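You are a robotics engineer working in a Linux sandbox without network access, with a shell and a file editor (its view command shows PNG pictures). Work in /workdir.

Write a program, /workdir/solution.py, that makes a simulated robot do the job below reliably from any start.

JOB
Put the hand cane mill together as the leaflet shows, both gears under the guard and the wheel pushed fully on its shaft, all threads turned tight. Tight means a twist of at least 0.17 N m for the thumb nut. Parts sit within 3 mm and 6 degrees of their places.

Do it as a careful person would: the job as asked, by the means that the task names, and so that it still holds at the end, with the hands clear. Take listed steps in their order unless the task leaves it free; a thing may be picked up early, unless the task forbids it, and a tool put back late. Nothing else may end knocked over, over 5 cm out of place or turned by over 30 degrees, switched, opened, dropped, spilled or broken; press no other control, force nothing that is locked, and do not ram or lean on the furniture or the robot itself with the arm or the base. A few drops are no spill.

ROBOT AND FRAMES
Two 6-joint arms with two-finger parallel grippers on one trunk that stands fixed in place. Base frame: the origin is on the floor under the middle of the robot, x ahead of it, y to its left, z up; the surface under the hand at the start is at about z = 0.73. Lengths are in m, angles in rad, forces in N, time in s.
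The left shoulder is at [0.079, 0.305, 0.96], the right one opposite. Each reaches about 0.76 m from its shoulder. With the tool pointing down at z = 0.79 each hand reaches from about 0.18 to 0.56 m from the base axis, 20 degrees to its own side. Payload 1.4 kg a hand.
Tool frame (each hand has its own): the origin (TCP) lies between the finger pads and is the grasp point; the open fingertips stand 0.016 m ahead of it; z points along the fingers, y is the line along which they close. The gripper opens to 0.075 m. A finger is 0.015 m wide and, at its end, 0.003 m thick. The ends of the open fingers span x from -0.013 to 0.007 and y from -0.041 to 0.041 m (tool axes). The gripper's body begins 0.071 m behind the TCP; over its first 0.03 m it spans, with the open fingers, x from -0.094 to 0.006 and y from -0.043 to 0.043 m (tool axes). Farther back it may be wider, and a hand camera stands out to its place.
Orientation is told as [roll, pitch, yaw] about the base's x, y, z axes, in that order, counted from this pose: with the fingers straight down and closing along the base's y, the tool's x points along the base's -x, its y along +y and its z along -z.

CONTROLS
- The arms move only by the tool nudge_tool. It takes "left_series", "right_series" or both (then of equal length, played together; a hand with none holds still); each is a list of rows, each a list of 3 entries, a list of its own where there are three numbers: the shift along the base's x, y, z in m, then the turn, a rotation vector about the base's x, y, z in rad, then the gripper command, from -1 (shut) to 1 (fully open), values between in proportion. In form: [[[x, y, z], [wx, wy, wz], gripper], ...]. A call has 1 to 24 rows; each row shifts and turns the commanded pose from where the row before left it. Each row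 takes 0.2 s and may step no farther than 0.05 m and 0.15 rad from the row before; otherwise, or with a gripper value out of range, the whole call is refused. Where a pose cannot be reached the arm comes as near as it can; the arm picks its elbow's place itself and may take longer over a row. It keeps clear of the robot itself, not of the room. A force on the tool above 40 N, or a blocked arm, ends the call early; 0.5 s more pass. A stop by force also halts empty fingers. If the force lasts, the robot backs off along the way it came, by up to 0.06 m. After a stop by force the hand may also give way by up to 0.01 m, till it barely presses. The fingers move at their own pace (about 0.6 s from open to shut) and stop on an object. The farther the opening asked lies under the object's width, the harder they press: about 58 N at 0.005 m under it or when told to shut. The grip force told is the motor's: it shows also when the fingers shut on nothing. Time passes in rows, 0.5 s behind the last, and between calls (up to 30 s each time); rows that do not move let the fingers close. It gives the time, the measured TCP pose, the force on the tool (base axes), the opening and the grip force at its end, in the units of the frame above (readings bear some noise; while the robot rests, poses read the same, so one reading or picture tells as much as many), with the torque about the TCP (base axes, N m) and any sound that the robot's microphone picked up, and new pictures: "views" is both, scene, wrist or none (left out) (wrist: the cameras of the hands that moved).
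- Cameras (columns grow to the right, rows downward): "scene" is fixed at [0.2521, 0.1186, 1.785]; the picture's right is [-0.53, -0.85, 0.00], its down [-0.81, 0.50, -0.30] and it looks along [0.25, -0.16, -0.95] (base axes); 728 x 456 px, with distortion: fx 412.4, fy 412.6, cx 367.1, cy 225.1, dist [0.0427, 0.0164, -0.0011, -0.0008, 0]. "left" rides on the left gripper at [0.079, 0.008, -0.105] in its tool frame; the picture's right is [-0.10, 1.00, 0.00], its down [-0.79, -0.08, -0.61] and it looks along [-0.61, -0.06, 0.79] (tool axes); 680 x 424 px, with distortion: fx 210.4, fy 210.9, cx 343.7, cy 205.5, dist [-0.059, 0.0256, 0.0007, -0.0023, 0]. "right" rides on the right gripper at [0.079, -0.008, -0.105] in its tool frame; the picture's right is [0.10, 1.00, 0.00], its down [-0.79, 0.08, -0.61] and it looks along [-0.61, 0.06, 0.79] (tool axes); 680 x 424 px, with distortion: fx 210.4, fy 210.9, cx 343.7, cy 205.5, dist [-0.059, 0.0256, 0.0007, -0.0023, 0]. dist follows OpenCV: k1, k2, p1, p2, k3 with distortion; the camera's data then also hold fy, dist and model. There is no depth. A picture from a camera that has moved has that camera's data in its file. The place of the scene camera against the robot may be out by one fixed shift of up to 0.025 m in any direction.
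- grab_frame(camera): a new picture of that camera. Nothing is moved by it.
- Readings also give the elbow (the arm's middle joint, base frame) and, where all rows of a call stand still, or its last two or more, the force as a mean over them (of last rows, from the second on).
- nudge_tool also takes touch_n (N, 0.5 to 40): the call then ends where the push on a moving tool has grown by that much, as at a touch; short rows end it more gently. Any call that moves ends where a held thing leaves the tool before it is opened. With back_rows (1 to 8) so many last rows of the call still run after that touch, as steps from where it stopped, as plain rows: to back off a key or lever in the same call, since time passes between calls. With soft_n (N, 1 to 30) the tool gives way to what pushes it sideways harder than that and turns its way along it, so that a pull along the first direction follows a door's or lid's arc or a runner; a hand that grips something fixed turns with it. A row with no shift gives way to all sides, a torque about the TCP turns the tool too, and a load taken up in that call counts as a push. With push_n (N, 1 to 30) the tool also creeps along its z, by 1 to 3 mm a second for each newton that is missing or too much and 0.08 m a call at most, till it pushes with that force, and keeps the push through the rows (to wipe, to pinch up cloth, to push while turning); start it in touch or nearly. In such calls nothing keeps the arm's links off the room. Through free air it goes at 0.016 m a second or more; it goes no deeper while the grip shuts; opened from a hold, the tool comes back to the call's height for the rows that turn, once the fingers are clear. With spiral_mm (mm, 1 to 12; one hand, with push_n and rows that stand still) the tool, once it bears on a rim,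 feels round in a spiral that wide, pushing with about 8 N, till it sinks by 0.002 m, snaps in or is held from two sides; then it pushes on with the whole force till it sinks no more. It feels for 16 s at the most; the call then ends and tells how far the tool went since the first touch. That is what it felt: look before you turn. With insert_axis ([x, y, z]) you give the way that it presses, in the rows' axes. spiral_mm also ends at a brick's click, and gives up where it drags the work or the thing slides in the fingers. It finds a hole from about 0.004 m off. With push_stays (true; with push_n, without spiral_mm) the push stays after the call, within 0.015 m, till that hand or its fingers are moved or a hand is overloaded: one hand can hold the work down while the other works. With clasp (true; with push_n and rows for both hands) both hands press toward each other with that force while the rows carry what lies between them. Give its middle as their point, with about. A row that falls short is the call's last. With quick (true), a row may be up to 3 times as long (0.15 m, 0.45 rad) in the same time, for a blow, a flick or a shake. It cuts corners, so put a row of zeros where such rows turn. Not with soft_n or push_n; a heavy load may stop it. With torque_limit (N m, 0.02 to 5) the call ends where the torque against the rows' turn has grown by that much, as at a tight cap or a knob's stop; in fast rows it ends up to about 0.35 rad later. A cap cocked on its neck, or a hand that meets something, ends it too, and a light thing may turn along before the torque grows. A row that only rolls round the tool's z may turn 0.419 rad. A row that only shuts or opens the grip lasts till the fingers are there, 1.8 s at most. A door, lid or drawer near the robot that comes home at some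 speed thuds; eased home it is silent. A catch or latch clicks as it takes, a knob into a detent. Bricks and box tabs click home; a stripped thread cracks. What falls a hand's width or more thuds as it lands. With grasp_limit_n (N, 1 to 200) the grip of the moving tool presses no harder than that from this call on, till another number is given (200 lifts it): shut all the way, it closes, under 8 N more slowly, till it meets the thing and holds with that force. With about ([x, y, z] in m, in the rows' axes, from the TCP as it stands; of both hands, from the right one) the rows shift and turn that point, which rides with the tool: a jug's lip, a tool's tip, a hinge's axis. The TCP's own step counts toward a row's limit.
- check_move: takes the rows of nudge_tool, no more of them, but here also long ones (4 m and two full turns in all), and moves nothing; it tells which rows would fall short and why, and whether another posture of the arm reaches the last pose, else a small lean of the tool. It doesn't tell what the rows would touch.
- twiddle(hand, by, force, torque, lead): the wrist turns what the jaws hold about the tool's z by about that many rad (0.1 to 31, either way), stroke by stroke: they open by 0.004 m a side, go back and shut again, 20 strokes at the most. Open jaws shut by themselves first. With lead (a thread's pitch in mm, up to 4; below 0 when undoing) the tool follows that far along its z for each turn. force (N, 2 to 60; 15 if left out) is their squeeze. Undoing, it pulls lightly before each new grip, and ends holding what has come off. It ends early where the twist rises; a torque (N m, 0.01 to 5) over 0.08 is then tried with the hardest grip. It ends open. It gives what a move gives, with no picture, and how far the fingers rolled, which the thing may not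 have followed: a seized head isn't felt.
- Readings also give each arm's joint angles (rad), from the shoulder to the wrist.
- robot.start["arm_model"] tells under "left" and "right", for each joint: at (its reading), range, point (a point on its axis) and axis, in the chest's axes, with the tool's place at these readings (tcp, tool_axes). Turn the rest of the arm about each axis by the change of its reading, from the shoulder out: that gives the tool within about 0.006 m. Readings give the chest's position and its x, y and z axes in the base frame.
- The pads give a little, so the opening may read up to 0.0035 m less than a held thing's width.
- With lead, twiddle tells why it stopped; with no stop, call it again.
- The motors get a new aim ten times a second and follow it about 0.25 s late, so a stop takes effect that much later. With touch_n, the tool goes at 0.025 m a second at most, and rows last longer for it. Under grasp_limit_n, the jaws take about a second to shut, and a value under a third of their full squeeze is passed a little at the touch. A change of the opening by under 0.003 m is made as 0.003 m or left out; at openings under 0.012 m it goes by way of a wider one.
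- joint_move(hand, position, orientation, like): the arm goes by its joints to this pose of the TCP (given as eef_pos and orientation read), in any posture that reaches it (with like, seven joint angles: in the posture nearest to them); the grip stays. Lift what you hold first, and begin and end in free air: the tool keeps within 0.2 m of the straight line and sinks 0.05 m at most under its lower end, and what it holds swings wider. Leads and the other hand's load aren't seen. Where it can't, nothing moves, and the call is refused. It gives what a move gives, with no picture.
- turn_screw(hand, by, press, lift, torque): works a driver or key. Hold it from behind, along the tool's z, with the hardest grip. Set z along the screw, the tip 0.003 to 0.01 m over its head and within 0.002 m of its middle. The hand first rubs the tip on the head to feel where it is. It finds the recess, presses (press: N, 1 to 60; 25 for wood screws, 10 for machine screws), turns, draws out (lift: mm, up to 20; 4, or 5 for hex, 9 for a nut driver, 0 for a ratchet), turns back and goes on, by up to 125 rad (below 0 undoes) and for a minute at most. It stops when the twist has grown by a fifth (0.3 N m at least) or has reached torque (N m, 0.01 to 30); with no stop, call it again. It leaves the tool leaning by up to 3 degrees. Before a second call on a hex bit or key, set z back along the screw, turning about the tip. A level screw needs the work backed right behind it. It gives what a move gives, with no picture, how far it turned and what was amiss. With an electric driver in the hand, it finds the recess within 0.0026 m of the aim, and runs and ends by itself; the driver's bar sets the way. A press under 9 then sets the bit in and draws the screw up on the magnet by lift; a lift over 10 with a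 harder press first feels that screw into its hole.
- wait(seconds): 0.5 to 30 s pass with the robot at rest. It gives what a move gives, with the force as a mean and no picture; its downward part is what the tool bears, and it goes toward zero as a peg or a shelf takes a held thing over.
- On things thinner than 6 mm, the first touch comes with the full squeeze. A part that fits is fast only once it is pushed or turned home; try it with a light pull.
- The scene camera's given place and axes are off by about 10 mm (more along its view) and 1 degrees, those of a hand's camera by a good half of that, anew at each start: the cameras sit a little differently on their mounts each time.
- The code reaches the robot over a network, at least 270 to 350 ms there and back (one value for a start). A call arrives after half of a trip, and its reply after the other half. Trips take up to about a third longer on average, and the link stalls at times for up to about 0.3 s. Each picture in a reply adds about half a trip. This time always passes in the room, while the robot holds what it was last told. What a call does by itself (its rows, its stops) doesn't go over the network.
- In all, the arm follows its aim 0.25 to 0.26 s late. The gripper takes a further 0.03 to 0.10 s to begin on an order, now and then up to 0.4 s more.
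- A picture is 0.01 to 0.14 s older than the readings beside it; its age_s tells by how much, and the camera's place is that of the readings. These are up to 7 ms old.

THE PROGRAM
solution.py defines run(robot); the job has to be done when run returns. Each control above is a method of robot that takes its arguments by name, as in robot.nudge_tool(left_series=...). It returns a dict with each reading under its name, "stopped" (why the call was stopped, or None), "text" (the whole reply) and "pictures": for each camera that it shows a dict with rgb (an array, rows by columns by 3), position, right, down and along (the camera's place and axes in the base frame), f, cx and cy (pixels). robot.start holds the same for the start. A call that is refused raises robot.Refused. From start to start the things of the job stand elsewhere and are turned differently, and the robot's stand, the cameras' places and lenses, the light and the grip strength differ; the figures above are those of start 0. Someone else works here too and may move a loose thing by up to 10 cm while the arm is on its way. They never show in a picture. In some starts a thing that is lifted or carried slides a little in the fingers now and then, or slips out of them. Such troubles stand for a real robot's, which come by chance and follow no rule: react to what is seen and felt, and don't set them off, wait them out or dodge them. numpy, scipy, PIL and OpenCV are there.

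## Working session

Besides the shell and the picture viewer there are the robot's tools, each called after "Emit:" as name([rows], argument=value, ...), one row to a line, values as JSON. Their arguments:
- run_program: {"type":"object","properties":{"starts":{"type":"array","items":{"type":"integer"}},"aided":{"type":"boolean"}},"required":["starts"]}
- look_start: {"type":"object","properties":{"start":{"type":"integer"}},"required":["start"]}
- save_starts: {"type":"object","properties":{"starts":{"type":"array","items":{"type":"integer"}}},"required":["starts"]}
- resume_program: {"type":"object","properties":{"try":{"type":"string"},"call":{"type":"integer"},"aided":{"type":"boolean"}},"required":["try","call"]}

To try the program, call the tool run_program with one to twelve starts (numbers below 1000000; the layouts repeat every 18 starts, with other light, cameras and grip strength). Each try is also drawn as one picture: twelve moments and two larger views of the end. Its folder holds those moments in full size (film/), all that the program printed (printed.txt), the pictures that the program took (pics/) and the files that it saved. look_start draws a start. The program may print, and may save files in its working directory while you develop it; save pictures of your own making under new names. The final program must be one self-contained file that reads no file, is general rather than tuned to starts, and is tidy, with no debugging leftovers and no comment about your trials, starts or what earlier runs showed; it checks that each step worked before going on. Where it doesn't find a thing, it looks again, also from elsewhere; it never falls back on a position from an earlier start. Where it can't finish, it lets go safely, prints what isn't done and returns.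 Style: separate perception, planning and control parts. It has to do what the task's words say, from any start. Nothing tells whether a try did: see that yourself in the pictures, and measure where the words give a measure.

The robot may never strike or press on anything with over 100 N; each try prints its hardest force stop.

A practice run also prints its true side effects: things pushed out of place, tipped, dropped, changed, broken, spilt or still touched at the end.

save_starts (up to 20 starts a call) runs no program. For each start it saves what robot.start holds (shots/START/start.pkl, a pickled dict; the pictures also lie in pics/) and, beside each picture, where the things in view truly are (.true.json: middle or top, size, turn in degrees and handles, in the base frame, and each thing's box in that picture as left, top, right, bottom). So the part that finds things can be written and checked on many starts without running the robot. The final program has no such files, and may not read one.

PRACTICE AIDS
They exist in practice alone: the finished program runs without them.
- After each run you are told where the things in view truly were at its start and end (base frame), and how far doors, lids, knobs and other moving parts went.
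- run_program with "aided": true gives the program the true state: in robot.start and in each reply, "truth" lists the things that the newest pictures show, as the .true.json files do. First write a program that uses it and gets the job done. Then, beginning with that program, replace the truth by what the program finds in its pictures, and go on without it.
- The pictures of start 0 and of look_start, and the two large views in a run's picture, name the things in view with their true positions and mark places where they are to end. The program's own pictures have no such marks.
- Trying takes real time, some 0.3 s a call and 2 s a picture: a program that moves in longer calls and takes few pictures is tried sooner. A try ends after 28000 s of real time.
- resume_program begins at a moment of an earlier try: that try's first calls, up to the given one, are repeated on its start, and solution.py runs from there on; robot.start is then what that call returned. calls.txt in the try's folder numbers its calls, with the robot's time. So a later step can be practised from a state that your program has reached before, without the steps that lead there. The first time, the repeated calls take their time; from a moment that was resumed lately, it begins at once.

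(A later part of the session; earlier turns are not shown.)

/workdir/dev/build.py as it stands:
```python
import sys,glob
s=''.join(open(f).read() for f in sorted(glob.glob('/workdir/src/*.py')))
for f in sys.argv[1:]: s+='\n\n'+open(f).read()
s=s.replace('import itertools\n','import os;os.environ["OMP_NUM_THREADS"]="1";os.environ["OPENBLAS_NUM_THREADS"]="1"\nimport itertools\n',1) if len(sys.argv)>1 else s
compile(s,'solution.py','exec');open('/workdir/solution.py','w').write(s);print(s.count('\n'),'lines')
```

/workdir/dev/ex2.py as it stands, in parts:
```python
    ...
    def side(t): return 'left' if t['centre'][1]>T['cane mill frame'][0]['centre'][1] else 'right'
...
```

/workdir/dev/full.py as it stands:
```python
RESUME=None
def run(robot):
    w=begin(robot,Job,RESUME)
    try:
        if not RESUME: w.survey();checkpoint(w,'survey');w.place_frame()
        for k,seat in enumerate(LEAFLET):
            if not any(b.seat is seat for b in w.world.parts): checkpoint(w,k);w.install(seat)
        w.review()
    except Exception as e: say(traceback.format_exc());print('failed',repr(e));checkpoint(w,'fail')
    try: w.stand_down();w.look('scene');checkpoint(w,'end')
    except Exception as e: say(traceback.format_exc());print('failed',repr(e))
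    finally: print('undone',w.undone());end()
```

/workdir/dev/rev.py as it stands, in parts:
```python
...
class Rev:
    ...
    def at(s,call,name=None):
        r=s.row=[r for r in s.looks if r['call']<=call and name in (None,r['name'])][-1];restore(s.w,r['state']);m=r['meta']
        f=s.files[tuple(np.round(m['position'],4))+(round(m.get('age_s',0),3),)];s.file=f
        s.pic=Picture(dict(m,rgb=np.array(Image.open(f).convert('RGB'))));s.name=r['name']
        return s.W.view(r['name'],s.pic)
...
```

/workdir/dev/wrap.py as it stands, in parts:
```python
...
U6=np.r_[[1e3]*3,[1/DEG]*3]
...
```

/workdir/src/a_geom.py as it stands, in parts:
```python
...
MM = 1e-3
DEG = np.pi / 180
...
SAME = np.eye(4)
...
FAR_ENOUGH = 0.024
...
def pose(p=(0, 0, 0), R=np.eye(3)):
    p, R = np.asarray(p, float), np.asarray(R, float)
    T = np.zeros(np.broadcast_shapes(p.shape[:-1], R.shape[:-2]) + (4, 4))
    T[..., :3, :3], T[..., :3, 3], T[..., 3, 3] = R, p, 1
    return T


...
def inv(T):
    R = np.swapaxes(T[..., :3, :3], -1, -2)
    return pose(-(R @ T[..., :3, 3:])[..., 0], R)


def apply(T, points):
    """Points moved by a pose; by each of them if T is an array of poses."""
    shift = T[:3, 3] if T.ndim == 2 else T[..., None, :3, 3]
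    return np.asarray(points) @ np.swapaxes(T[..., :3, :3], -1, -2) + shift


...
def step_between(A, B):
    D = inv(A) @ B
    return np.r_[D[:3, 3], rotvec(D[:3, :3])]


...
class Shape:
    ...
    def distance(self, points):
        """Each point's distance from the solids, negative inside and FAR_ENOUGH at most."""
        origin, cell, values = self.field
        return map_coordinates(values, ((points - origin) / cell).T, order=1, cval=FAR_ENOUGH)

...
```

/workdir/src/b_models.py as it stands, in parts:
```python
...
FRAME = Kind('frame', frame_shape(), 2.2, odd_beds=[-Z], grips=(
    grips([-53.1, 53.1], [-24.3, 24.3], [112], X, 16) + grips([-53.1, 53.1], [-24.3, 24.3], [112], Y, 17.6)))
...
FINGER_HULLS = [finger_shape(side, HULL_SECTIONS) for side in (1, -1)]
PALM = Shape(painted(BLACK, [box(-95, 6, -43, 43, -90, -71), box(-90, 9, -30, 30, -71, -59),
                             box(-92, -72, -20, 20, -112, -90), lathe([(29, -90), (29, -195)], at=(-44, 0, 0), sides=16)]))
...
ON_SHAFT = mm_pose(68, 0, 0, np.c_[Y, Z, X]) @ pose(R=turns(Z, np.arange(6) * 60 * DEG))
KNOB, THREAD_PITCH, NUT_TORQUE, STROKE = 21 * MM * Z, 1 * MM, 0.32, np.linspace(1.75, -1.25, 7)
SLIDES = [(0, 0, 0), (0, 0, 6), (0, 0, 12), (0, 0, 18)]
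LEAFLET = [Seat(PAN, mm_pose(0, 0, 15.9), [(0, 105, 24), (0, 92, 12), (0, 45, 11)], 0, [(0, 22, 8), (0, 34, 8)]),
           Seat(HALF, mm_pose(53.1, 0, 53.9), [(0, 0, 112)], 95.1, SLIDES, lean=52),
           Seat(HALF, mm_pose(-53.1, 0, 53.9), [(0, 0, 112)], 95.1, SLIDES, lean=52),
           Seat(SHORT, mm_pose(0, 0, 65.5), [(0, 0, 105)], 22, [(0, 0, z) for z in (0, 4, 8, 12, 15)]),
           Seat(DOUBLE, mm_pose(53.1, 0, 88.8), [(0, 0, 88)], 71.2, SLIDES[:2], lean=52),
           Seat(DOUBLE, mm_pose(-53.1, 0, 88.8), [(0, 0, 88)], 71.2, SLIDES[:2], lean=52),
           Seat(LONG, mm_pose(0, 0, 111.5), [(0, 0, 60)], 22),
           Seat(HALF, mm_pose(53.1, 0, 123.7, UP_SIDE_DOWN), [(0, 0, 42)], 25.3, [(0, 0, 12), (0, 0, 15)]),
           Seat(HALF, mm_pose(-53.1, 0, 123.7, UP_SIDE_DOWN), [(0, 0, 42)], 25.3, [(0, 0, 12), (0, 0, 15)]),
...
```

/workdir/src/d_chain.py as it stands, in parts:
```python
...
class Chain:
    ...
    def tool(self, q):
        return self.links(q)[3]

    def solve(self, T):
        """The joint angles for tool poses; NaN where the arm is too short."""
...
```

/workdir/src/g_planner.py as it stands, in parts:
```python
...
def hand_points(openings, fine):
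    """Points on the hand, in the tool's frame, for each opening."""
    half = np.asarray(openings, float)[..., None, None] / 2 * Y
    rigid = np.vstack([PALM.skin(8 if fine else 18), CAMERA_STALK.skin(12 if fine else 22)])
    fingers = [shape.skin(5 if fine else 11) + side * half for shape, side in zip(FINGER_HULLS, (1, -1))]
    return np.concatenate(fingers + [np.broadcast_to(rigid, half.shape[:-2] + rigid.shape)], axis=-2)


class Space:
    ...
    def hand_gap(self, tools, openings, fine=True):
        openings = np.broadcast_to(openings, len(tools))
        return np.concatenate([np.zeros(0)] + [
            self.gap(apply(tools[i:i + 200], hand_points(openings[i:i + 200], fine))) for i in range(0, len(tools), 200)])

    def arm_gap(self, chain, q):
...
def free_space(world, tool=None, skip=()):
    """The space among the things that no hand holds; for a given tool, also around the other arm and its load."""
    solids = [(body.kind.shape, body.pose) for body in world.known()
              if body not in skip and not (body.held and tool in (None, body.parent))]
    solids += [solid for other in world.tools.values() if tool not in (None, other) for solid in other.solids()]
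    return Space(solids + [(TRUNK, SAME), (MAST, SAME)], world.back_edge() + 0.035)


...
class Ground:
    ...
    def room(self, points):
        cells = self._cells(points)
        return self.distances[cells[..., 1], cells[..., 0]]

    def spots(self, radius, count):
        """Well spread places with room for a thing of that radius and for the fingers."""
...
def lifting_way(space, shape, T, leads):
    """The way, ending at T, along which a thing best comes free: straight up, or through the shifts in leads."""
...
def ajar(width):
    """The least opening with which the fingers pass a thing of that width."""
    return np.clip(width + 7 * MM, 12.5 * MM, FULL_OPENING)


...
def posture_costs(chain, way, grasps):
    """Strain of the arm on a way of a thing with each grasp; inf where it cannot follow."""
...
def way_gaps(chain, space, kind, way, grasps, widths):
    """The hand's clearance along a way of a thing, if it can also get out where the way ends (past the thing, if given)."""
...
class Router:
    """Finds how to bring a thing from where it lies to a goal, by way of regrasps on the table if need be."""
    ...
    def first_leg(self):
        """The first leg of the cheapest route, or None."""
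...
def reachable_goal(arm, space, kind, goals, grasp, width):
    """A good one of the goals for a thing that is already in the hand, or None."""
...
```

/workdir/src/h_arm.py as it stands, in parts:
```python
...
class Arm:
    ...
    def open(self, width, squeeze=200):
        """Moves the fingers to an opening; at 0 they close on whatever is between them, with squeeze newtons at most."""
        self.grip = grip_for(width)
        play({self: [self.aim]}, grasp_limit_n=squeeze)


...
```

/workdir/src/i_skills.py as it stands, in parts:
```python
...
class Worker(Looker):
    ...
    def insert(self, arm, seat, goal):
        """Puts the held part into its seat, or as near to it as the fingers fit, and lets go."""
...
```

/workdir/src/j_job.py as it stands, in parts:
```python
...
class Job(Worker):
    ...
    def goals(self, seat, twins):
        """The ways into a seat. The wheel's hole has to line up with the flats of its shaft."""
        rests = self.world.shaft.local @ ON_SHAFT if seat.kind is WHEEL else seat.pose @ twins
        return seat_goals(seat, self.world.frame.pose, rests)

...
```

View /workdir/tmp/a.png

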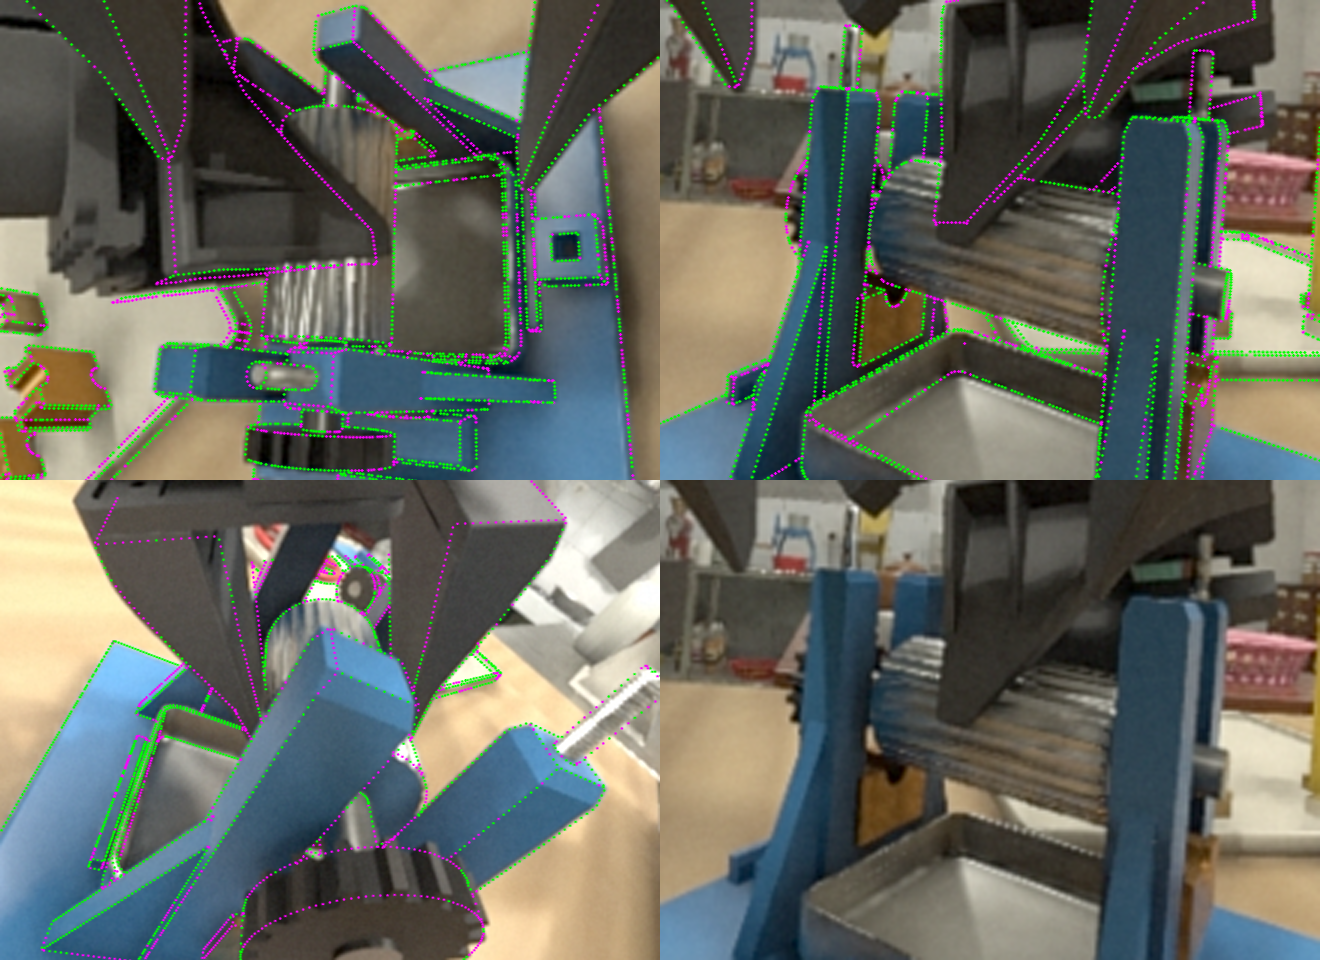

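```bash
cd /workdir; sed -n 162,318p src/g_planner.py | grep -v "^$" | head -150; sed -n 348,420p src/g_planner.py; grep -n -A14 "def hand_points" src/*.py
```

```text
def way_out(chain, space, T, openings, back=Z):
    """The opening, and the straight shift between T and the free air, with which the empty hand is clearest."""
    options = []
    steps = np.arange(0, 0.15, 0.008)
    for direction in (back, -T[:3, 2], unit(back - T[:3, 2]), Z):
        tools = shifted(T, steps[:, None] * direction)
        within = np.cumprod(chain.room(chain.solve(tools)).min(1) > 3 * DEG).sum()
        for opening in openings if within > 3 else ():
            gaps = space.hand_gap(tools[:within], opening)
            gaps[0] = space.hand_gap(tools[[0] * 4], np.linspace(openings[-1], opening, 4)).min()
            end = 3 + np.argmax(np.minimum(gaps[3:], 13 * MM) - 0.02 * abs(steps[3:within] - 0.04))
            least = np.minimum(gaps[:end + 1], 6 * MM)
            options.append((least.min() + 0.3 * least.mean() + 0.2 * min(gaps[end], 13 * MM) - 0.004 * steps[end]
                            - 1e-5 * len(options), opening, steps[end] * direction))
    return max(options, key=lambda option: option[0])[1:] if options else (openings[-1], np.zeros(3))
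def lifting_way(space, shape, T, leads):
    """The way, ending at T, along which a thing best comes free: straight up, or through the shifts in leads."""
    def merit_of(way):
        gaps = space.gap(apply(way, shape.skin(6)))
        return min(gaps[0], 8 * MM) + 3 * min(gaps[:-1].min() + 2 * MM, 0) - 1e-5 * len(way)
    return max([line(T, height * Z) for height in (0.04, 0.07, 0.1, 0.13)] + [polyline(T, leads)] * bool(len(leads)), key=merit_of)
def viewpoints(arms, space, point, standoff, used=()):
    """Yields arms with free tool poses, best first, whose cameras have a clear and new view of the point."""
    R, far = np.tile(ATTITUDES, (4, 1, 1)), np.repeat([1, 1.4, 1.9, 2.6], len(ATTITUDES))
    tools = pose(point - R[:, :, 2] * (standoff * far)[:, None], R)
    eyes = apply(tools, [EYE])[:, 0]
    rays = unit(point - eyes)
    worth = 1.5 * np.log(far) + ramp(-rays[:, 2], 0.8, 0.4) + sum(2 * ramp(rays @ ray, 0.75, 1) for ray in used)
    postures = [arm.chain.solve(tools) for arm in arms]
    costs = np.array([worth + arm.chain.strain(q) + 0.15 * np.nan_to_num(norm(q - arm.tool.q))
                      for arm, q in zip(arms, postures)])
    order = np.argsort(costs, axis=None)[:np.isfinite(costs).sum()]
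    for batch in np.array_split(order, len(order) // 100 + 1):
        batch = batch[space.hand_gap(tools[batch % len(tools)], FULL_OPENING, False) > 20 * MM]
        for a, k in zip(*np.unravel_index(batch, costs.shape)):
            solids = [(shape, shifted(T, -eyes[k])) for shape, T in space.solids]
            if (space.arm_gap(arms[a].chain, postures[a][k:k + 1])[0] > 20 * MM
                    and first_hits(solids, rays[k:k + 1])[0][0] > norm(point - eyes[k]) - 0.03):
                yield arms[a], tools[k]
# ======================================================================================
# Planning: grasps and regrasps
# ======================================================================================
SITE_X, SITE_YAW = 0.345, -41 * DEG
class Grasps:
    """All the ways in which the hand can hold one kind of thing: tool poses in its frame, with widths and costs.
    They are sorted into families: grasps that are the same but for a symmetry of the thing.
    """
    known = {}
    @classmethod
    def of(cls, kind):
        if kind not in cls.known:
            cls.known[kind] = cls(kind)
        return cls.known[kind]
    def __init__(self, kind):
        around = turns(Y, np.arange(0, 360, 6) * DEG)
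        around = np.concatenate([around, HALF_TURNS['z'] @ around])
        R = np.concatenate([aligning(Y, grip.axis) @ around for grip in kind.grips])
        centres, _, widths, costs = (np.repeat(np.array(v), len(around), axis=0) for v in zip(*kind.grips))
        poses = pose(centres - R @ PAD, R)
        keep = np.flatnonzero(Space([(kind.shape, SAME)], floor=-np.inf).hand_gap(poses, ajar(widths), False) > 0.8 * MM)
        family = self._families(kind, poses[keep])
        keep = keep[np.argsort(family)]
        self.family = np.unique(np.sort(family), return_inverse=True)[1]
        self.starts = np.flatnonzero(np.diff(self.family, prepend=-1))
        self.poses, self.widths = poses[keep], widths[keep]
        pad = np.array(list(itertools.product(np.linspace(-7, 6, 6), [0], np.linspace(-10, 12, 9)))) * MM
        depth = np.maximum(self.widths / 2 - 1.2 * MM, 0)[:, None, None] * Y
        touch = np.min([kind.shape.contains(apply(self.poses, pad + side * depth).reshape(-1, 3))
                        .reshape(len(keep), -1).mean(1) for side in (1, -1)], axis=0)
        lever = norm(np.cross(centres[keep] - kind.shape.middle, R[keep, :, 1]))
        self.costs = costs[keep] + ramp(touch, 0.6, 0.0) ** 2 + min(kind.mass, 0.5) * lever / 0.012
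    @staticmethod
    def _families(kind, poses):
        def features(T):
            return (T[:, :3] * [1, 1, 1, 30]).reshape(len(T), -1)
        tree, family = cKDTree(features(poses)), np.arange(len(poses))
        for twin in kind.twins:
            distance, index = tree.query(features(twin @ poses), distance_upper_bound=0.02)
            family = np.where(np.isfinite(distance), np.minimum(family, index), family)
        return family
    def by_family(self, costs):
        return np.minimum.reduceat(costs, self.starts, axis=-1)
def ajar(width):
    """The least opening with which the fingers pass a thing of that width."""
    return np.clip(width + 7 * MM, 12.5 * MM, FULL_OPENING)
def clearance_cost(gap):
    return np.where(gap > 0.8 * MM, 3 * ramp(gap, 7 * MM, 0) ** 2 + 0.3 * ramp(gap, 15 * MM, 0), np.inf)
def posture_costs(chain, way, grasps):
    """Strain of the arm on a way of a thing with each grasp; inf where it cannot follow."""
    cost = np.full(len(grasps), np.inf)
    downward = -grasps[:, :3, 2] @ way[-1, 2, :3]
    left = np.flatnonzero(downward > -0.15)
    q = chain.solve(way[-1] @ grasps[left])
    strain = chain.strain(q)
    left, q, strain = (v[np.isfinite(strain)] for v in (left, q, strain))
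    far = chain.solve(way[0] @ grasps[left])
    cost[left] = np.where(abs(far - q).max(-1) < 1.2, np.maximum(strain, chain.strain(far)), np.inf)
    return cost + 0.3 * ramp(downward, 0.9, 0.0)
def way_gaps(chain, space, kind, way, grasps, widths):
    """The hand's clearance along a way of a thing, if it can also get out where the way ends (past the thing, if given)."""
    openings, ends = ajar(widths), way[-1] @ grasps
    gap = space.hand_gap(ends, openings, fine=False)
    for k, T in enumerate(way[::-1]):
        left = np.flatnonzero(gap > 0)
        tools = T @ grasps[left]
        gap[left] = np.minimum(gap[left], space.hand_gap(tools, openings[left]))
        if k in (0, len(way) - 1):
            gap[left] = np.minimum(gap[left], space.arm_gap(chain, chain.solve(tools)) - 6 * MM)
    space, shut_in = space.plus([(kind.shape, way[-1])] if kind else []), gap > 0
    for directions in (np.tile(way_back(way), (len(ends), 1)), -ends[:, :3, 2]):
        left = np.flatnonzero(shut_in)
        for distance in (0.032, 0.02, 0.01):
            left = left[space.hand_gap(shifted(ends[left], distance * directions[left]), openings[left], False) > 0.5 * MM]
        shut_in[left] = False
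    return np.where(shut_in, -1, gap)
def way_back(way):
    return unit(way[-2, :3, 3] - way[-1, :3, 3])
def blindness(space, shape, T, grasps):
    """The share of a thing at T that other things hide from the hand's camera, for each grasp."""
    eyes = apply(T @ grasps, [EYE])[:, 0]
    return np.mean([first_hits([(solid, shifted(P, -point)) for solid, P in space.solids], unit(eyes - point))[0]
                    < norm(eyes - point) for point in apply(T, some_of(shape.marks[:, :3], 6))], axis=0)
# A goal is a way of a thing to where it is let go. If it is a seat, rest is where the thing belongs in the frame and
# mouth is its pose as it meets the seat.
Goal = namedtuple('Goal', 'way cost rest release mouth lean', defaults=[0.0, None, None, None, np.pi])
Leg = namedtuple('Leg', 'arm grasp width goal slanted', defaults=[False])
class Stops:
    """Goals of one thing, with the cost of each grasp there for each arm. Collisions are checked on demand."""

    def __init__(self, arms, space, kind, goals, added=0.0):
        self.arms, self.kind, self.goals, self.grasps = arms, kind, goals, Grasps.of(kind)
        self.spaces = beside_parked(space, arms)
        poses, levels = self.grasps.poses, {}
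        self.costs = np.full((len(arms), len(goals), len(poses)), np.inf, np.float32)
        for j, goal in enumerate(goals):
            T = goal.way[-1]
            key = tuple(T[2].round(5))
            if key not in levels:
                levels[key] = Space([]).hand_gap(T @ poses, self.grasps.widths, False) > 0.8 * MM
            usable = levels[key] & (-poses[:, :3, 2] @ (way_back(goal.way) @ T[:3, :3]) >= np.cos(goal.lean))
            for a, arm in enumerate(arms):
                self.costs[a, j, usable] = posture_costs(arm.chain, goal.way, poses[usable]) + goal.cost
            if goal.rest is not None:
                usable = np.isfinite(self.costs[:, j]).any(0)
                self.costs[:, j, usable] += 2 * blindness(space, kind.shape, goal.mouth, poses[usable]) ** 2
        self.costs += self.grasps.costs / 2 + added
        self.checked = np.zeros(self.costs.shape, bool)
        self.best = self.grasps.by_family(self.costs)

    def member(self, a, j, family):
        members = np.flatnonzero(self.grasps.family == family)
        return members[self.costs[a, j, members].argmin()]

    def confirm(self, a, j, family, elsewhere):
        """Whether the family's best grasp is known to be free. If not, checks a batch of the most promising."""
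        if self.checked[a, j, self.member(a, j, family)]:
            return True
        total = np.where(self.checked[a, j], np.inf, self.costs[a, j] + elsewhere[self.grasps.family])
        batch = np.argsort(total)[:min(16 + self.checked[a, j].sum(), np.isfinite(total).sum())]
        self.costs[a, j, batch] += clearance_cost(way_gaps(self.arms[a].chain, self.spaces[a], self.kind, self.goals[j].way,
                                                           self.grasps.poses[batch], self.grasps.widths[batch]))
        self.checked[a, j, batch] = True
        self.best[a, j] = self.grasps.by_family(self.costs[a, j])
        return False


class Router:
    """Finds how to bring a thing from where it lies to a goal, by way of regrasps on the table if need be."""
    LEG_COST = 3.0

    def __init__(self, arms, space, kind, lift, goals, spots, shunned=0.0):
        self.arms, self.space, self.kind, self.spots = arms, space, kind, spots
        self.first = Stops(arms, space, kind, [Goal(lift)], shunned)
        self.last = Stops(arms, space, kind, goals)

    def first_leg(self):
        """The first leg of the cheapest route, or None."""
        cost, hops = self._search(self._direct)
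        if cost > 2 * self.LEG_COST and np.isfinite(self.first.best).any() and self.kind.beds and self.spots:
            self.between = Stops(self.arms, self.space, self.kind, table_goals(self.kind, self.spots))
            cost, hops = min((cost, hops), self._search(self._by_stopovers), key=lambda route: route[0])
        self.cost, self.hops = cost, hops
        if not hops:
            return None
        a, family, _, (stops, j) = hops[0]
        grasps, goal = stops.grasps, stops.goals[j]
        taken, left = self.first.member(a, 0, family), stops.member(a, j, family)
        twin = grasps.poses[left] @ inv(grasps.poses[taken])
        goal = goal._replace(way=goal.way @ twin, rest=None if goal.rest is None else goal.rest @ twin)
        return Leg(self.arms[a], grasps.poses[taken], grasps.widths[taken], goal)

    def _direct(self):
        total = self.first.best + self.last.best
        a, j, family = np.unravel_index(total.argmin(), total.shape)
        return total[a, j, family], [(a, family, (self.first, 0), (self.last, j))]

    def _by_stopovers(self):
        table, finish = self.between.best, self.last.best.min(1)
        holding, trail, best = self.first.best[:, 0], [], (np.inf, [])
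src/g_planner.py:11:def hand_points(openings, fine):
src/g_planner.py-12-    """Points on the hand, in the tool's frame, for each opening."""
src/g_planner.py-13-    half = np.asarray(openings, float)[..., None, None] / 2 * Y
src/g_planner.py-14-    rigid = np.vstack([PALM.skin(8 if fine else 18), CAMERA_STALK.skin(12 if fine else 22)])
src/g_planner.py-15-    fingers = [shape.skin(5 if fine else 11) + side * half for shape, side in zip(FINGER_HULLS, (1, -1))]
src/g_planner.py-16-    return np.concatenate(fingers + [np.broadcast_to(rigid, half.shape[:-2] + rigid.shape)], axis=-2)
src/g_planner.py-17-
src/g_planner.py-18-
src/g_planner.py-19-class Space:
src/g_planner.py-20-    """The solids that the robot keeps clear of, over the table and short of what stands behind the trays."""
src/g_planner.py-21-
src/g_planner.py-22-    def __init__(self, solids, back=np.inf, floor=TABLE):
src/g_planner.py-23-        self.solids, self.back, self.floor = list(solids), back, floor
src/g_planner.py-24-        corners = [apply(T, shape.vertices) for shape, T in self.solids]
src/g_planner.py-25-        self.boxes = [np.float32([v.min(0) - FAR_ENOUGH, v.max(0) + FAR_ENOUGH]) for v in corners]
```

```bash
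cd /workdir; cat tmp/routes.py; grep -n -A16 "def distance" src/*.py; grep -n -A14 "^def frame_shape" src/b_models.py; grep -n -B1 -A3 "def apply\|def inv" src/a_geom.py; grep -n "FAR_ENOUGH" src/*.py | head -3
```

```text
exec(open('/workdir/dev/rev.py').read())
SITE_YAW=float(sys.argv[2])*DEG;CNT=int(sys.argv[1]);which=eval(sys.argv[3])
for s in map(int,sys.argv[4:]):
    w=Job(Fake(start_of(s)));W=w.world;L,F=layout(s);t=time.process_time()
    for b,(k,T) in zip([W.trays[0]]+W.parts[:8]+[W.trays[1]]+W.parts[8:],L): b.reset(None,T,scatter(1,1));b.lost=False
    W.frame.lost=False;W.frame.reset(None,work_site(Ground(free_space(W,skip=[W.frame]),W.trays),w.arms,F),scatter(1,1))
    out=[]
    for k,seat in enumerate(LEAFLET):
        b=w.choose(seat)
        if k in which:
            sp=free_space(W,skip=[b]);lift=lifting_way(sp,b.kind.shape,b.pose,np.zeros((0,3)))
            r=Router(w.arms,sp,b.kind,lift,w.goals(seat,SAME[None]),w.spots(b,CNT));leg=r.first_leg()
            rel=r.hops[-1][3][0].goals[r.hops[-1][3][1]].release*1e3 if leg else None
            out.append('%s:%s%.1f%s'%(b.kind.name[:3],''.join('LR'[h[0]] for h in r.hops),r.cost,'/%d'%norm(rel) if leg and rel.any() else ''))
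        b.reset(W.frame,seat.pose,scatter(1,1));b.seat=seat
    print(*sys.argv[1:3],s,(W.frame.pose[:2,3]*1e3).round(),'room%.0f'%(1e3*Ground(free_space(W,skip=[W.frame]+W.parts),W.trays).room(apply(W.frame.pose,FRAME.shape.skin(10))).min()),*out,'t%d'%(time.process_time()-t),flush=True)
src/a_geom.py:274:    def distance(self, points):
src/a_geom.py-275-        """Each point's distance from the solids, negative inside and FAR_ENOUGH at most."""
src/a_geom.py-276-        origin, cell, values = self.field
src/a_geom.py-277-        return map_coordinates(values, ((points - origin) / cell).T, order=1, cval=FAR_ENOUGH)
src/a_geom.py-278-
src/a_geom.py-279-    def cast(self, origin, rays, shrink=0.0):
src/a_geom.py-280-        """Distance along each unit ray to the first solid (inf for none), and that solid's paint."""
src/a_geom.py-281-        reach, paint = np.full(len(rays), np.inf), np.zeros(len(rays), int)
src/a_geom.py-282-        to = self.middle - origin
src/a_geom.py-283-        near = np.flatnonzero(to @ to - np.maximum(rays @ to, 0) ** 2 < self.radius ** 2)
src/a_geom.py-284-        if len(near):
src/a_geom.py-285-            to = self.centres - origin
src/a_geom.py-286-            i, j = np.nonzero((to ** 2).sum(1) - np.maximum(rays[near] @ to.T, 0) ** 2 < self.radii ** 2)
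src/a_geom.py-287-            i = near[i]
src/a_geom.py-288-            height = (self.planes[..., :3] @ origin + self.planes[..., 3] + shrink)[j]
src/a_geom.py-289-            rate = (self.planes[j, :, :3] @ rays[i, :, None])[..., 0] + 1e-12
src/a_geom.py-290-            t = -height / rate
12:def frame_shape():
13-    """The rollers lie along x, the wheel goes at +x, the guard at -x and the chute at -y."""
14-    base = np.vstack([box(-100 + i, 100 - i, -85 + i, 85 - i, 4.7 + j, 15.9 - j)
15-                      for i, j in ((0, 2), (0.15, 1.23), (0.59, 0.59), (1.23, 0.15), (2, 0))])
16-    side = [block(45.2, 61.1, 15.5, 33.1, 15.9, 137.2, 1.4, 4.4), block(45.2, 61.1, -33.1, -15.5, 15.9, 137.2, 1.4, 4.4),
17-            box(45.2, 61.1, -15.5, 15.5, 15.9, 42.1), box(-30.1, 30.1, 51.7, 55.8, 15.9, 21.9)]
18-    side += [np.array([[x, k * y, z] for x in (49.1, 57.2) for y, z in ((33.1, 15.9), (60, 15.9), (33.1, 85.2))])
19-             for k in (1, -1)]
20-    rest = [box(-12.1, 12.1, -83.2, -59, 15.9, 34), block(-83.7, -64, -27.4, 27.4, 15.9, 29.4, 1.9, 6),
21-            box(-94.4, -90.9, -31, 31, 15.9, 26)]
22-    studs = [lathe([(3, 137.2), (3, 159)], at=(k * 53.1, k * 24, 0), sides=16) for k in (1, -1)]
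23-    return Shape(painted(BLUE, [base] + side + [turned(v, np.pi) for v in side] + rest) + painted(STEEL, studs),
24-                 [box(-5.3, 5.3, -76.4, -65.8, 15.9, 34)])
25-
26-
92-
93:def inv(T):
94-    R = np.swapaxes(T[..., :3, :3], -1, -2)
95-    return pose(-(R @ T[..., :3, 3:])[..., 0], R)
96-
97-
98:def apply(T, points):
99-    """Points moved by a pose; by each of them if T is an array of poses."""
100-    shift = T[:3, 3] if T.ndim == 2 else T[..., None, :3, 3]
101-    return np.asarray(points) @ np.swapaxes(T[..., :3, :3], -1, -2) + shift
src/a_geom.py:22:FAR_ENOUGH = 0.024
src/a_geom.py:260:        origin = self.low - FAR_ENOUGH
src/a_geom.py:261:        values = np.full(np.ceil((self.high + FAR_ENOUGH - origin) / cell).astype(int) + 1, FAR_ENOUGH, np.float32)
```

```bash
cd /workdir; python dev/build.py dev/wrap.py dev/full.py >/dev/null; (python tmp/routes.py 10 -41 "range(1,10)" 0 1 2 4 5 8 10 16 > tmp/before.txt 2>&1); cat tmp/before.txt; cat dev/load.py | head -20
```

```text
10 -41 0 [345. -45.] room36 hal:R2.4/12 hal:L2.2/18 sho:L1.2 dou:R0.8 dou:L0.9 lon:R0.4 hal:R1.9/15 hal:L2.8/15 top:R0.9 t8
10 -41 1 [345.  90.] room21 hal:R2.2/12 hal:L3.8/18 sho:L1.6 dou:R0.8 dou:L0.8 lon:R0.4 hal:R1.9/15 hal:L2.8/15 top:RL4.3 t4
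10 -41 2 [345. -45.] room36 hal:R2.5/12 hal:L2.6/18 sho:L1.2 dou:R0.8 dou:L0.9 lon:R0.4 hal:R1.9/15 hal:L2.8/15 top:R0.9 t3
10 -41 4 [345. 105.] room14 hal:R2.1/12 hal:L2.1/18 sho:L2.9/8 dou:R0.8 dou:L0.8 lon:R0.4 hal:R1.9/15 hal:L2.8/15 top:RL4.4 t3
10 -41 5 [345.  90.] room24 hal:R2.1/12 hal:L3.4/18 sho:L1.7 dou:R0.8 dou:L0.8 lon:R0.4 hal:R1.9/15 hal:L2.8/15 top:RL4.3 t6
10 -41 8 [345. -45.] room36 hal:R2.1/12 hal:L4.7/18 sho:L1.3 dou:R0.8 dou:L0.9 lon:R0.4 hal:R1.9/15 hal:L2.8/15 top:R1.1 t5
10 -41 10 [345.  90.] room36 hal:R2.1/12 hal:L3.4/18 sho:L2.6/8 dou:R0.8 dou:L0.8 lon:R0.4 hal:R1.9/15 hal:L2.8/15 top:RL4.4 t6
10 -41 16 [345.  90.] room14 hal:R2.1/12 hal:L3.8/18 sho:L4.2/12 dou:R0.8 dou:L0.8 lon:R0.4 hal:R1.9/15 hal:L2.8/15 top:RL4.3 t6
import os;os.environ["OMP_NUM_THREADS"]="1";os.environ["OPENBLAS_NUM_THREADS"]="1"
import glob,pickle,json,time,sys,os
def source(upto='z'): return ''.join(open(f).read() for f in sorted(glob.glob('/workdir/src/*.py')) if os.path.basename(f)[0]<=upto)
for _f in sorted(glob.glob('/workdir/src/*.py')): exec(compile(open(_f).read(),_f,'exec'))
np.set_printoptions(precision=2,suppress=True,linewidth=170)
U6=np.r_[[1e3]*3,[1/DEG]*3]
def start_of(s): return pickle.load(open(f'/workdir/shots/{s}/start.pkl','rb'))
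def truth_of(s): return json.load(open(glob.glob(f'/workdir/shots/{s}/pics/*scene*.true.json')[0]))['things']
def grid(ims,cols,out='/workdir/tmp/a.png'):
    H=max(i.shape[0] for i in ims);W=max(i.shape[1] for i in ims)
    ims=[cv2.copyMakeBorder(i,0,H-i.shape[0],0,W-i.shape[1],0) for i in ims]
    while len(ims)%cols: ims.append(np.zeros_like(ims[0]))
    cv2.imwrite(out,np.vstack([np.hstack(ims[i:i+cols]) for i in range(0,len(ims),cols)]))
KINDS={'cane mill frame':FRAME,'juice pan':PAN,'half bearing':HALF,'double bearing':DOUBLE,'short roller':SHORT,'long roller':LONG,'gear guard':GUARD,'mill top plate':PLATE,'hand wheel':WHEEL,'feed chute':CHUTE,'thumb nut':NUT}
def layout(s):
    T=truth_of(s);g=lambda n:[t for t in T if t['name']==n]
    out=[]
    for tray,n,k,dy in((LEFT_TRAY,'juice pan',PAN,0),(RIGHT_TRAY,'mill top plate',PLATE,0)):
        t=g(n)[0];P=flat_pose(*t['centre'][:2],TABLE+.006,t['yaw']*DEG)@inv([p for kk,p in KIT[tray] if kk is k][0]);out.append([tray,P]);out+=[[kk,P@p] for kk,p in KIT[tray]]
    t=g('feed chute')[0]
```

```bash
cd /workdir; python - <<'E'
import sys;sys.path.insert(0,'/workdir/dev');from ed import *
g='src/g_planner.py';b='src/b_models.py'
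sub(g,"""        self.boxes = [np.float32([v.min(0) - FAR_ENOUGH, v.max(0) + FAR_ENOUGH]) for v in corners]
""","""        self.boxes = [np.float32([v.min(0) - FAR_ENOUGH, v.max(0) + FAR_ENOUGH]) for v in corners]
        self.spikes = [tip for shape, T in self.solids if shape is FRAME.shape for tip in apply(T, STUD_TIPS)]
""")
sub(g,"""        openings = np.broadcast_to(openings, len(tools))
        return np.concatenate([np.zeros(0)] + [
            self.gap(apply(tools[i:i + 200], hand_points(openings[i:i + 200], fine))) for i in range(0, len(tools), 200)])
""","""        \"\"\"The hand's clearance at each tool pose. Spikes, which slip between its points, are measured from their side.\"\"\"
        openings = np.broadcast_to(openings, len(tools))
        gap = np.concatenate([np.zeros(0)] + [
            self.gap(apply(tools[i:i + 200], hand_points(openings[i:i + 200], fine))) for i in range(0, len(tools), 200)])
        for spike in self.spikes:
            x, y, z = apply(inv(tools), [spike])[:, 0].T
            finger = FINGER_HULLS[0].distance(np.c_[x, abs(y) - openings / 2, z])
            gap = np.minimum(gap, np.minimum(finger, PALM.distance(np.c_[x, y, z])) - STUD_RADIUS)
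        return gap
""")
sub(b,"KNOB, THREAD_PITCH,","STUD_TIPS, STUD_RADIUS = np.array([(53.1, 24, 156.5), (-53.1, -24, 156.5)]) * MM, 3 * MM\nKNOB, THREAD_PITCH,")
s=open(b).read()
s=s.replace("[(0, 0, 112)], 95.1","[(0, 0, 122)], 95.1").replace("[(0, 0, 88)], 71.2","[(0, 0, 98)], 71.2").replace("[(0, 0, 42)], 25.3","[(0, 0, 52)], 25.3")
open(b,'w').write(s)
E
grep -n -A8 "^def finger_shape" src/b_models.py; python tmp/routes.py 10 -41 "range(1,12)" 0 1 2 4 5 8 10 16
```

```text
177:def finger_shape(side, sections):
178-    rings = [box(back, front, side * inner, side * outer, z, z)[::2] for z, front, back, inner, outer in sections]
179-    return Shape(painted(BLACK, [np.vstack(pair) for pair in zip(rings, rings[1:])]))
180-
181-
182-FINGERS = [finger_shape(side, FINGER_SECTIONS) for side in (1, -1)]
183-FINGER_BLADES = [finger_shape(side, FINGER_SECTIONS[:4]) for side in (1, -1)]
184-HULL_SECTIONS = [(15, 7, -3, 0, 3), (8.6, 9.2, -10.4, 0, 3.3), (-16.1, 8.6, -39.1, 0, 6.0), (-39.1, 8.9, -65.8, 0, 16.0),
185-                 (-52.4, 8.6, -93, 0, 21.3), (-58.1, 9.1, -98, 0, 22.5), (-64.8, 9.1, -98, 0, 22.5)]
10 -41 0 [345. -45.] room36 hal:R2.4/12 hal:L2.2/18 sho:L1.2 dou:R0.8 dou:L1.0 lon:R0.4 hal:R1.9/15 hal:L2.8/15 top:R0.9 thu:R0.6 thu:L0.5 t9
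10 -41 1 [345.  90.] room21 hal:R2.2/12 hal:L3.9/18 sho:L1.6 dou:R0.8 dou:L0.8 lon:R0.4 hal:R1.9/15 hal:L2.8/15 top:RL4.3 thu:RL3.8 thu:L0.3 t8
10 -41 2 [345. -45.] room36 hal:R2.5/12 hal:L2.6/18 sho:L1.2 dou:R0.8 dou:L1.0 lon:R0.4 hal:R1.9/15 hal:L2.8/15 top:R0.9 thu:R0.6 thu:L0.5 t5
10 -41 4 [345. 105.] room14 hal:R2.1/12 hal:L2.1/18 sho:L2.9/8 dou:R0.8 dou:L0.9 lon:R0.4 hal:R1.9/15 hal:L2.8/15 top:RL4.4 thu:RL3.8 thu:L0.5 t6
10 -41 5 [345.  90.] room24 hal:R2.1/12 hal:L3.4/18 sho:L1.7 dou:R0.8 dou:L0.8 lon:R0.4 hal:R1.9/15 hal:L2.8/15 top:RL4.3 thu:RL3.8 thu:L0.3 t7
10 -41 8 [345. -45.] room36 hal:R2.1/12 hal:L4.7/18 sho:L1.3 dou:R0.8 dou:L1.0 lon:R0.4 hal:R1.9/15 hal:L2.8/15 top:R1.1 thu:R0.6 thu:L0.5 t4
10 -41 10 [345.  90.] room36 hal:R2.1/12 hal:L3.4/18 sho:L2.6/8 dou:R0.8 dou:L0.9 lon:R0.4 hal:R1.9/15 hal:L2.8/15 top:RL4.4 thu:RL3.8 thu:L0.4 t4
10 -41 16 [345.  90.] room14 hal:R2.1/12 hal:L3.9/18 sho:L4.2/12 dou:R0.8 dou:L0.9 lon:R0.4 hal:R1.9/15 hal:L2.8/15 top:RL4.3 thu:RL3.8 thu:L0.9 t4
```

```bash
cd /workdir; cat > tmp/q.py <<'E'
exec(open('/workdir/dev/rev.py').read())
np.set_printoptions(precision=1,suppress=True,linewidth=200)
for run,c in (('029_start23',366),('029_start25',288),('029_start27',251),('029_start34',279),('029_start22',255)):
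    R=Rev(run);R.at(c);W=R.W;w=R.w;b=W.bodies[7];seat=LEAFLET[3]
    for spikes in (0,1):
        tips=STUD_TIPS
        if not spikes: STUD_TIPS=np.zeros((0,3))
        sp=free_space(W,skip=[b]);lift=lifting_way(sp,b.kind.shape,b.pose,np.zeros((0,3)))
        r=Router(w.arms,sp,b.kind,lift,w.goals(seat,SAME[None]),w.spots(b,10));leg=r.first_leg()
        STUD_TIPS=tips
        T=inv(W.frame.pose)@leg.goal.way[-1]@leg.grasp
        print(run,spikes,'%.1f'%r.cost,len(r.hops),leg.goal.release*1e3,'tool z',T[:3,2]*100,'x',T[:3,0]*100,'gap',free_space(W,skip=[b]).hand_gap(leg.goal.way@leg.grasp,ajar(leg.width)).min()*1e3)
E
python tmp/q.py
```

```text
029_start23 0 1.6 1 [0. 0. 8.] tool z [ 20.8  48.9 -84.7] x [-97.8  10.4 -18. ] gap 6.415206007659435
029_start23 1 1.6 1 [0. 0. 8.] tool z [ 20.8  48.9 -84.7] x [-97.8  10.4 -18. ] gap 6.415206007659435
029_start25 0 1.6 1 [0. 0. 8.] tool z [ 20.8  48.9 -84.7] x [-97.8  10.4 -18. ] gap 6.415206007659435
029_start25 1 1.6 1 [0. 0. 8.] tool z [ 20.8  48.9 -84.7] x [-97.8  10.4 -18. ] gap 6.415206007659435
029_start27 0 1.6 1 [0. 0. 8.] tool z [ 20.8  48.9 -84.7] x [-97.8  10.4 -18. ] gap 6.415206007659435
029_start27 1 1.6 1 [0. 0. 8.] tool z [ 20.8  48.9 -84.7] x [-97.8  10.4 -18. ] gap 6.415206007659435
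029_start34 0 4.2 1 [ 0.  0. 12.] tool z [ 10.5  49.7 -86.1] x [-99.5   5.2  -9.1] gap 3.0056554824113846
029_start34 1 4.2 1 [ 0.  0. 12.] tool z [ 10.5  49.7 -86.1] x [-99.5   5.2  -9.1] gap 3.0056554824113846
029_start22 0 2.5 1 [0. 0. 8.] tool z [ 20.8  48.9 -84.7] x [-97.8  10.4 -18. ] gap 6.415206007659435
029_start22 1 2.5 1 [0. 0. 8.] tool z [ 20.8  48.9 -84.7] x [-97.8  10.4 -18. ] gap 6.415206007659435
```

```bash
cd /workdir; grep -n -A22 "^def reachable_goal" src/g_planner.py; grep -n -A12 "def strain" src/d_chain.py; cat > tmp/q.py <<'E'
exec(open('/workdir/dev/rev.py').read())
np.set_printoptions(precision=1,suppress=True,linewidth=200)
for run,c,c2 in (('029_start23',366,384),('029_start25',288,306),('029_start27',251,267),('029_start34',279,294),('029_start22',255,273)):
    R=Rev(run);R.at(c);W=R.W;w=R.w;b=W.bodies[7];seat=LEAFLET[3]
    sp=free_space(W,skip=[b]);lift=lifting_way(sp,b.kind.shape,b.pose,np.zeros((0,3)))
    r=Router(w.arms,sp,b.kind,lift,w.goals(seat,SAME[None]),w.spots(b,10));leg=r.first_leg()
    R.at(c2);arm=leg.arm;assert arm.load is b
    grasp=inv(b.local);print(run,'slip',step_between(leg.grasp,grasp)*U6)
    space=free_space(W,arm.tool);way=leg.goal.way
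    print('  planned: posture',posture_costs(arm.chain,way,grasp[None]),'gap',way_gaps(arm.chain,space,b.kind,way,grasp[None],np.array([arm.tool.opening]))*1e3,'room',arm.chain.room(arm.chain.solve(way[[0,-1]]@grasp)).min(0)/DEG)
    g=reachable_goal(arm,space,b.kind,w.goals(seat,b.kind.twins),grasp,arm.tool.opening)
    if g: T=inv(W.frame.pose)@g.way[-1]@grasp;print('  twins:',g.release*1e3,'tool z',T[:3,2]*100,'gap',way_gaps(arm.chain,space,b.kind,g.way,grasp[None],np.array([arm.tool.opening]))*1e3)
E
python tmp/q.py
```

```text
587:def reachable_goal(arm, space, kind, goals, grasp, width):
588-    """A good one of the goals for a thing that is already in the hand, or None."""
589-    costs = np.array([goal.cost + 0.2 * RANDOM.random() + posture_costs(arm.chain, goal.way, grasp[None])[0] for goal in goals])
590-    for j in np.argsort(costs)[:np.isfinite(costs).sum()]:
591-        goal = goals[j]
592-        if (-(goal.way[-1] @ grasp)[:3, 2] @ way_back(goal.way) > np.cos(min(goal.lean + 3 * DEG, np.pi))
593-                and way_gaps(arm.chain, space, kind, goal.way, grasp[None], np.array([width]))[0] > 0):
594-            return goal
595-    return None
596-
597-
598-def twisting_pose(arms, point):
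599-    """The arm and its attitude, pointing straight down with its pads at the point, that leave the wrist most room to roll."""
600-    tools = pose(point + PAD, turns(Z, np.arange(0, 360, 5) * DEG) @ TOOL_DOWN)
601-    postures = [arm.chain.solve(tools) for arm in arms]
602-    costs = np.array([4 * ramp(arm.chain.room(q).min(1), 25 * DEG, 0) ** 2 + 3 * abs(q[:, 5]) + 0.2 * norm(q - arm.tool.q)
603-                      for arm, q in zip(arms, postures)])
604-    a, k = np.unravel_index(np.nanargmin(costs), costs.shape)
605-    return arms[a], tools[k, :3, :3]
606-
607-
608-def hovering(chain, T):
609-    """A pose over one that points down. It leans outward, as the wrist may not bend any further."""
77:    def strain(self, q):
78-        """A cost that grows toward the joints' limits, the stretched elbow and the singular postures."""
79-        room = self.room(q) - np.array([0, 0, 10, 0, 8, 0]) * DEG
80-        usable = (room.min(-1) > 4 * DEG) & (self.reach(q) > self.LEAST_REACH)
81-        return np.where(usable, (ramp(room, 26 * DEG, 4 * DEG) ** 2).sum(-1), np.inf)
82-
83-    def jacobian(self, q):
84-        """The tool's step, in its own axes, for a turn of each joint."""
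85-        T = self.tool(q + np.vstack([np.zeros(6), 1e-5 * np.eye(6)]))
86-        return np.array([step_between(T[0], t) for t in T[1:]]).T / 1e-5
87-
88-    def gravity(self, q, load):
89-        """The torque of the arm's own weight, and of a load at the tool, about each joint."""
029_start23 slip [ 0.5 -0.1  0.2 -0.  -0.5 -0.2]
  planned: posture [0.] gap [-1000.] room [122.1  89.1  60.8  40.1  56.9 113.5]
  twins: [ 0.  0. 12.] tool z [ 21.6  48.9 -84.5] gap [6.9]
029_start25 slip [-0.5 -0.4  1.7 -0.2 -0.1 -0.2]
  planned: posture [0.] gap [-1000.] room [121.6  88.3  61.9  40.   57.6 113.2]
  twins: [ 0.  0. 12.] tool z [ 21.   49.1 -84.5] gap [7.9]
029_start27 slip [-0.  -0.3 -0.2 -0.1 -0.3 -0.2]
  planned: posture [0.] gap [6.9] room [121.8  89.7  60.1  42.3  58.8 115.3]
  twins: [0. 0. 0.] tool z [ 21.3  49.  -84.6] gap [2.3]
029_start34 slip [-0.6 -0.2  0.9 -0.1 -0.1 -0. ]
  planned: posture [0.] gap [2.9] room [122.7  87.4  64.6  35.8  58.6 114.9]
  twins: [ 0.  0. 12.] tool z [ 10.7  49.9 -86. ] gap [2.8]
029_start22 slip [ 0.5 -0.4  0.6 -0.1 -0.3 -0.6]
  planned: posture [0.] gap [-1000.] room [122.7  89.3  60.1  40.   55.1 112.6]
  twins: [ 0.  0. 12.] tool z [ 21.2  49.  -84.5] gap [6.7]
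```

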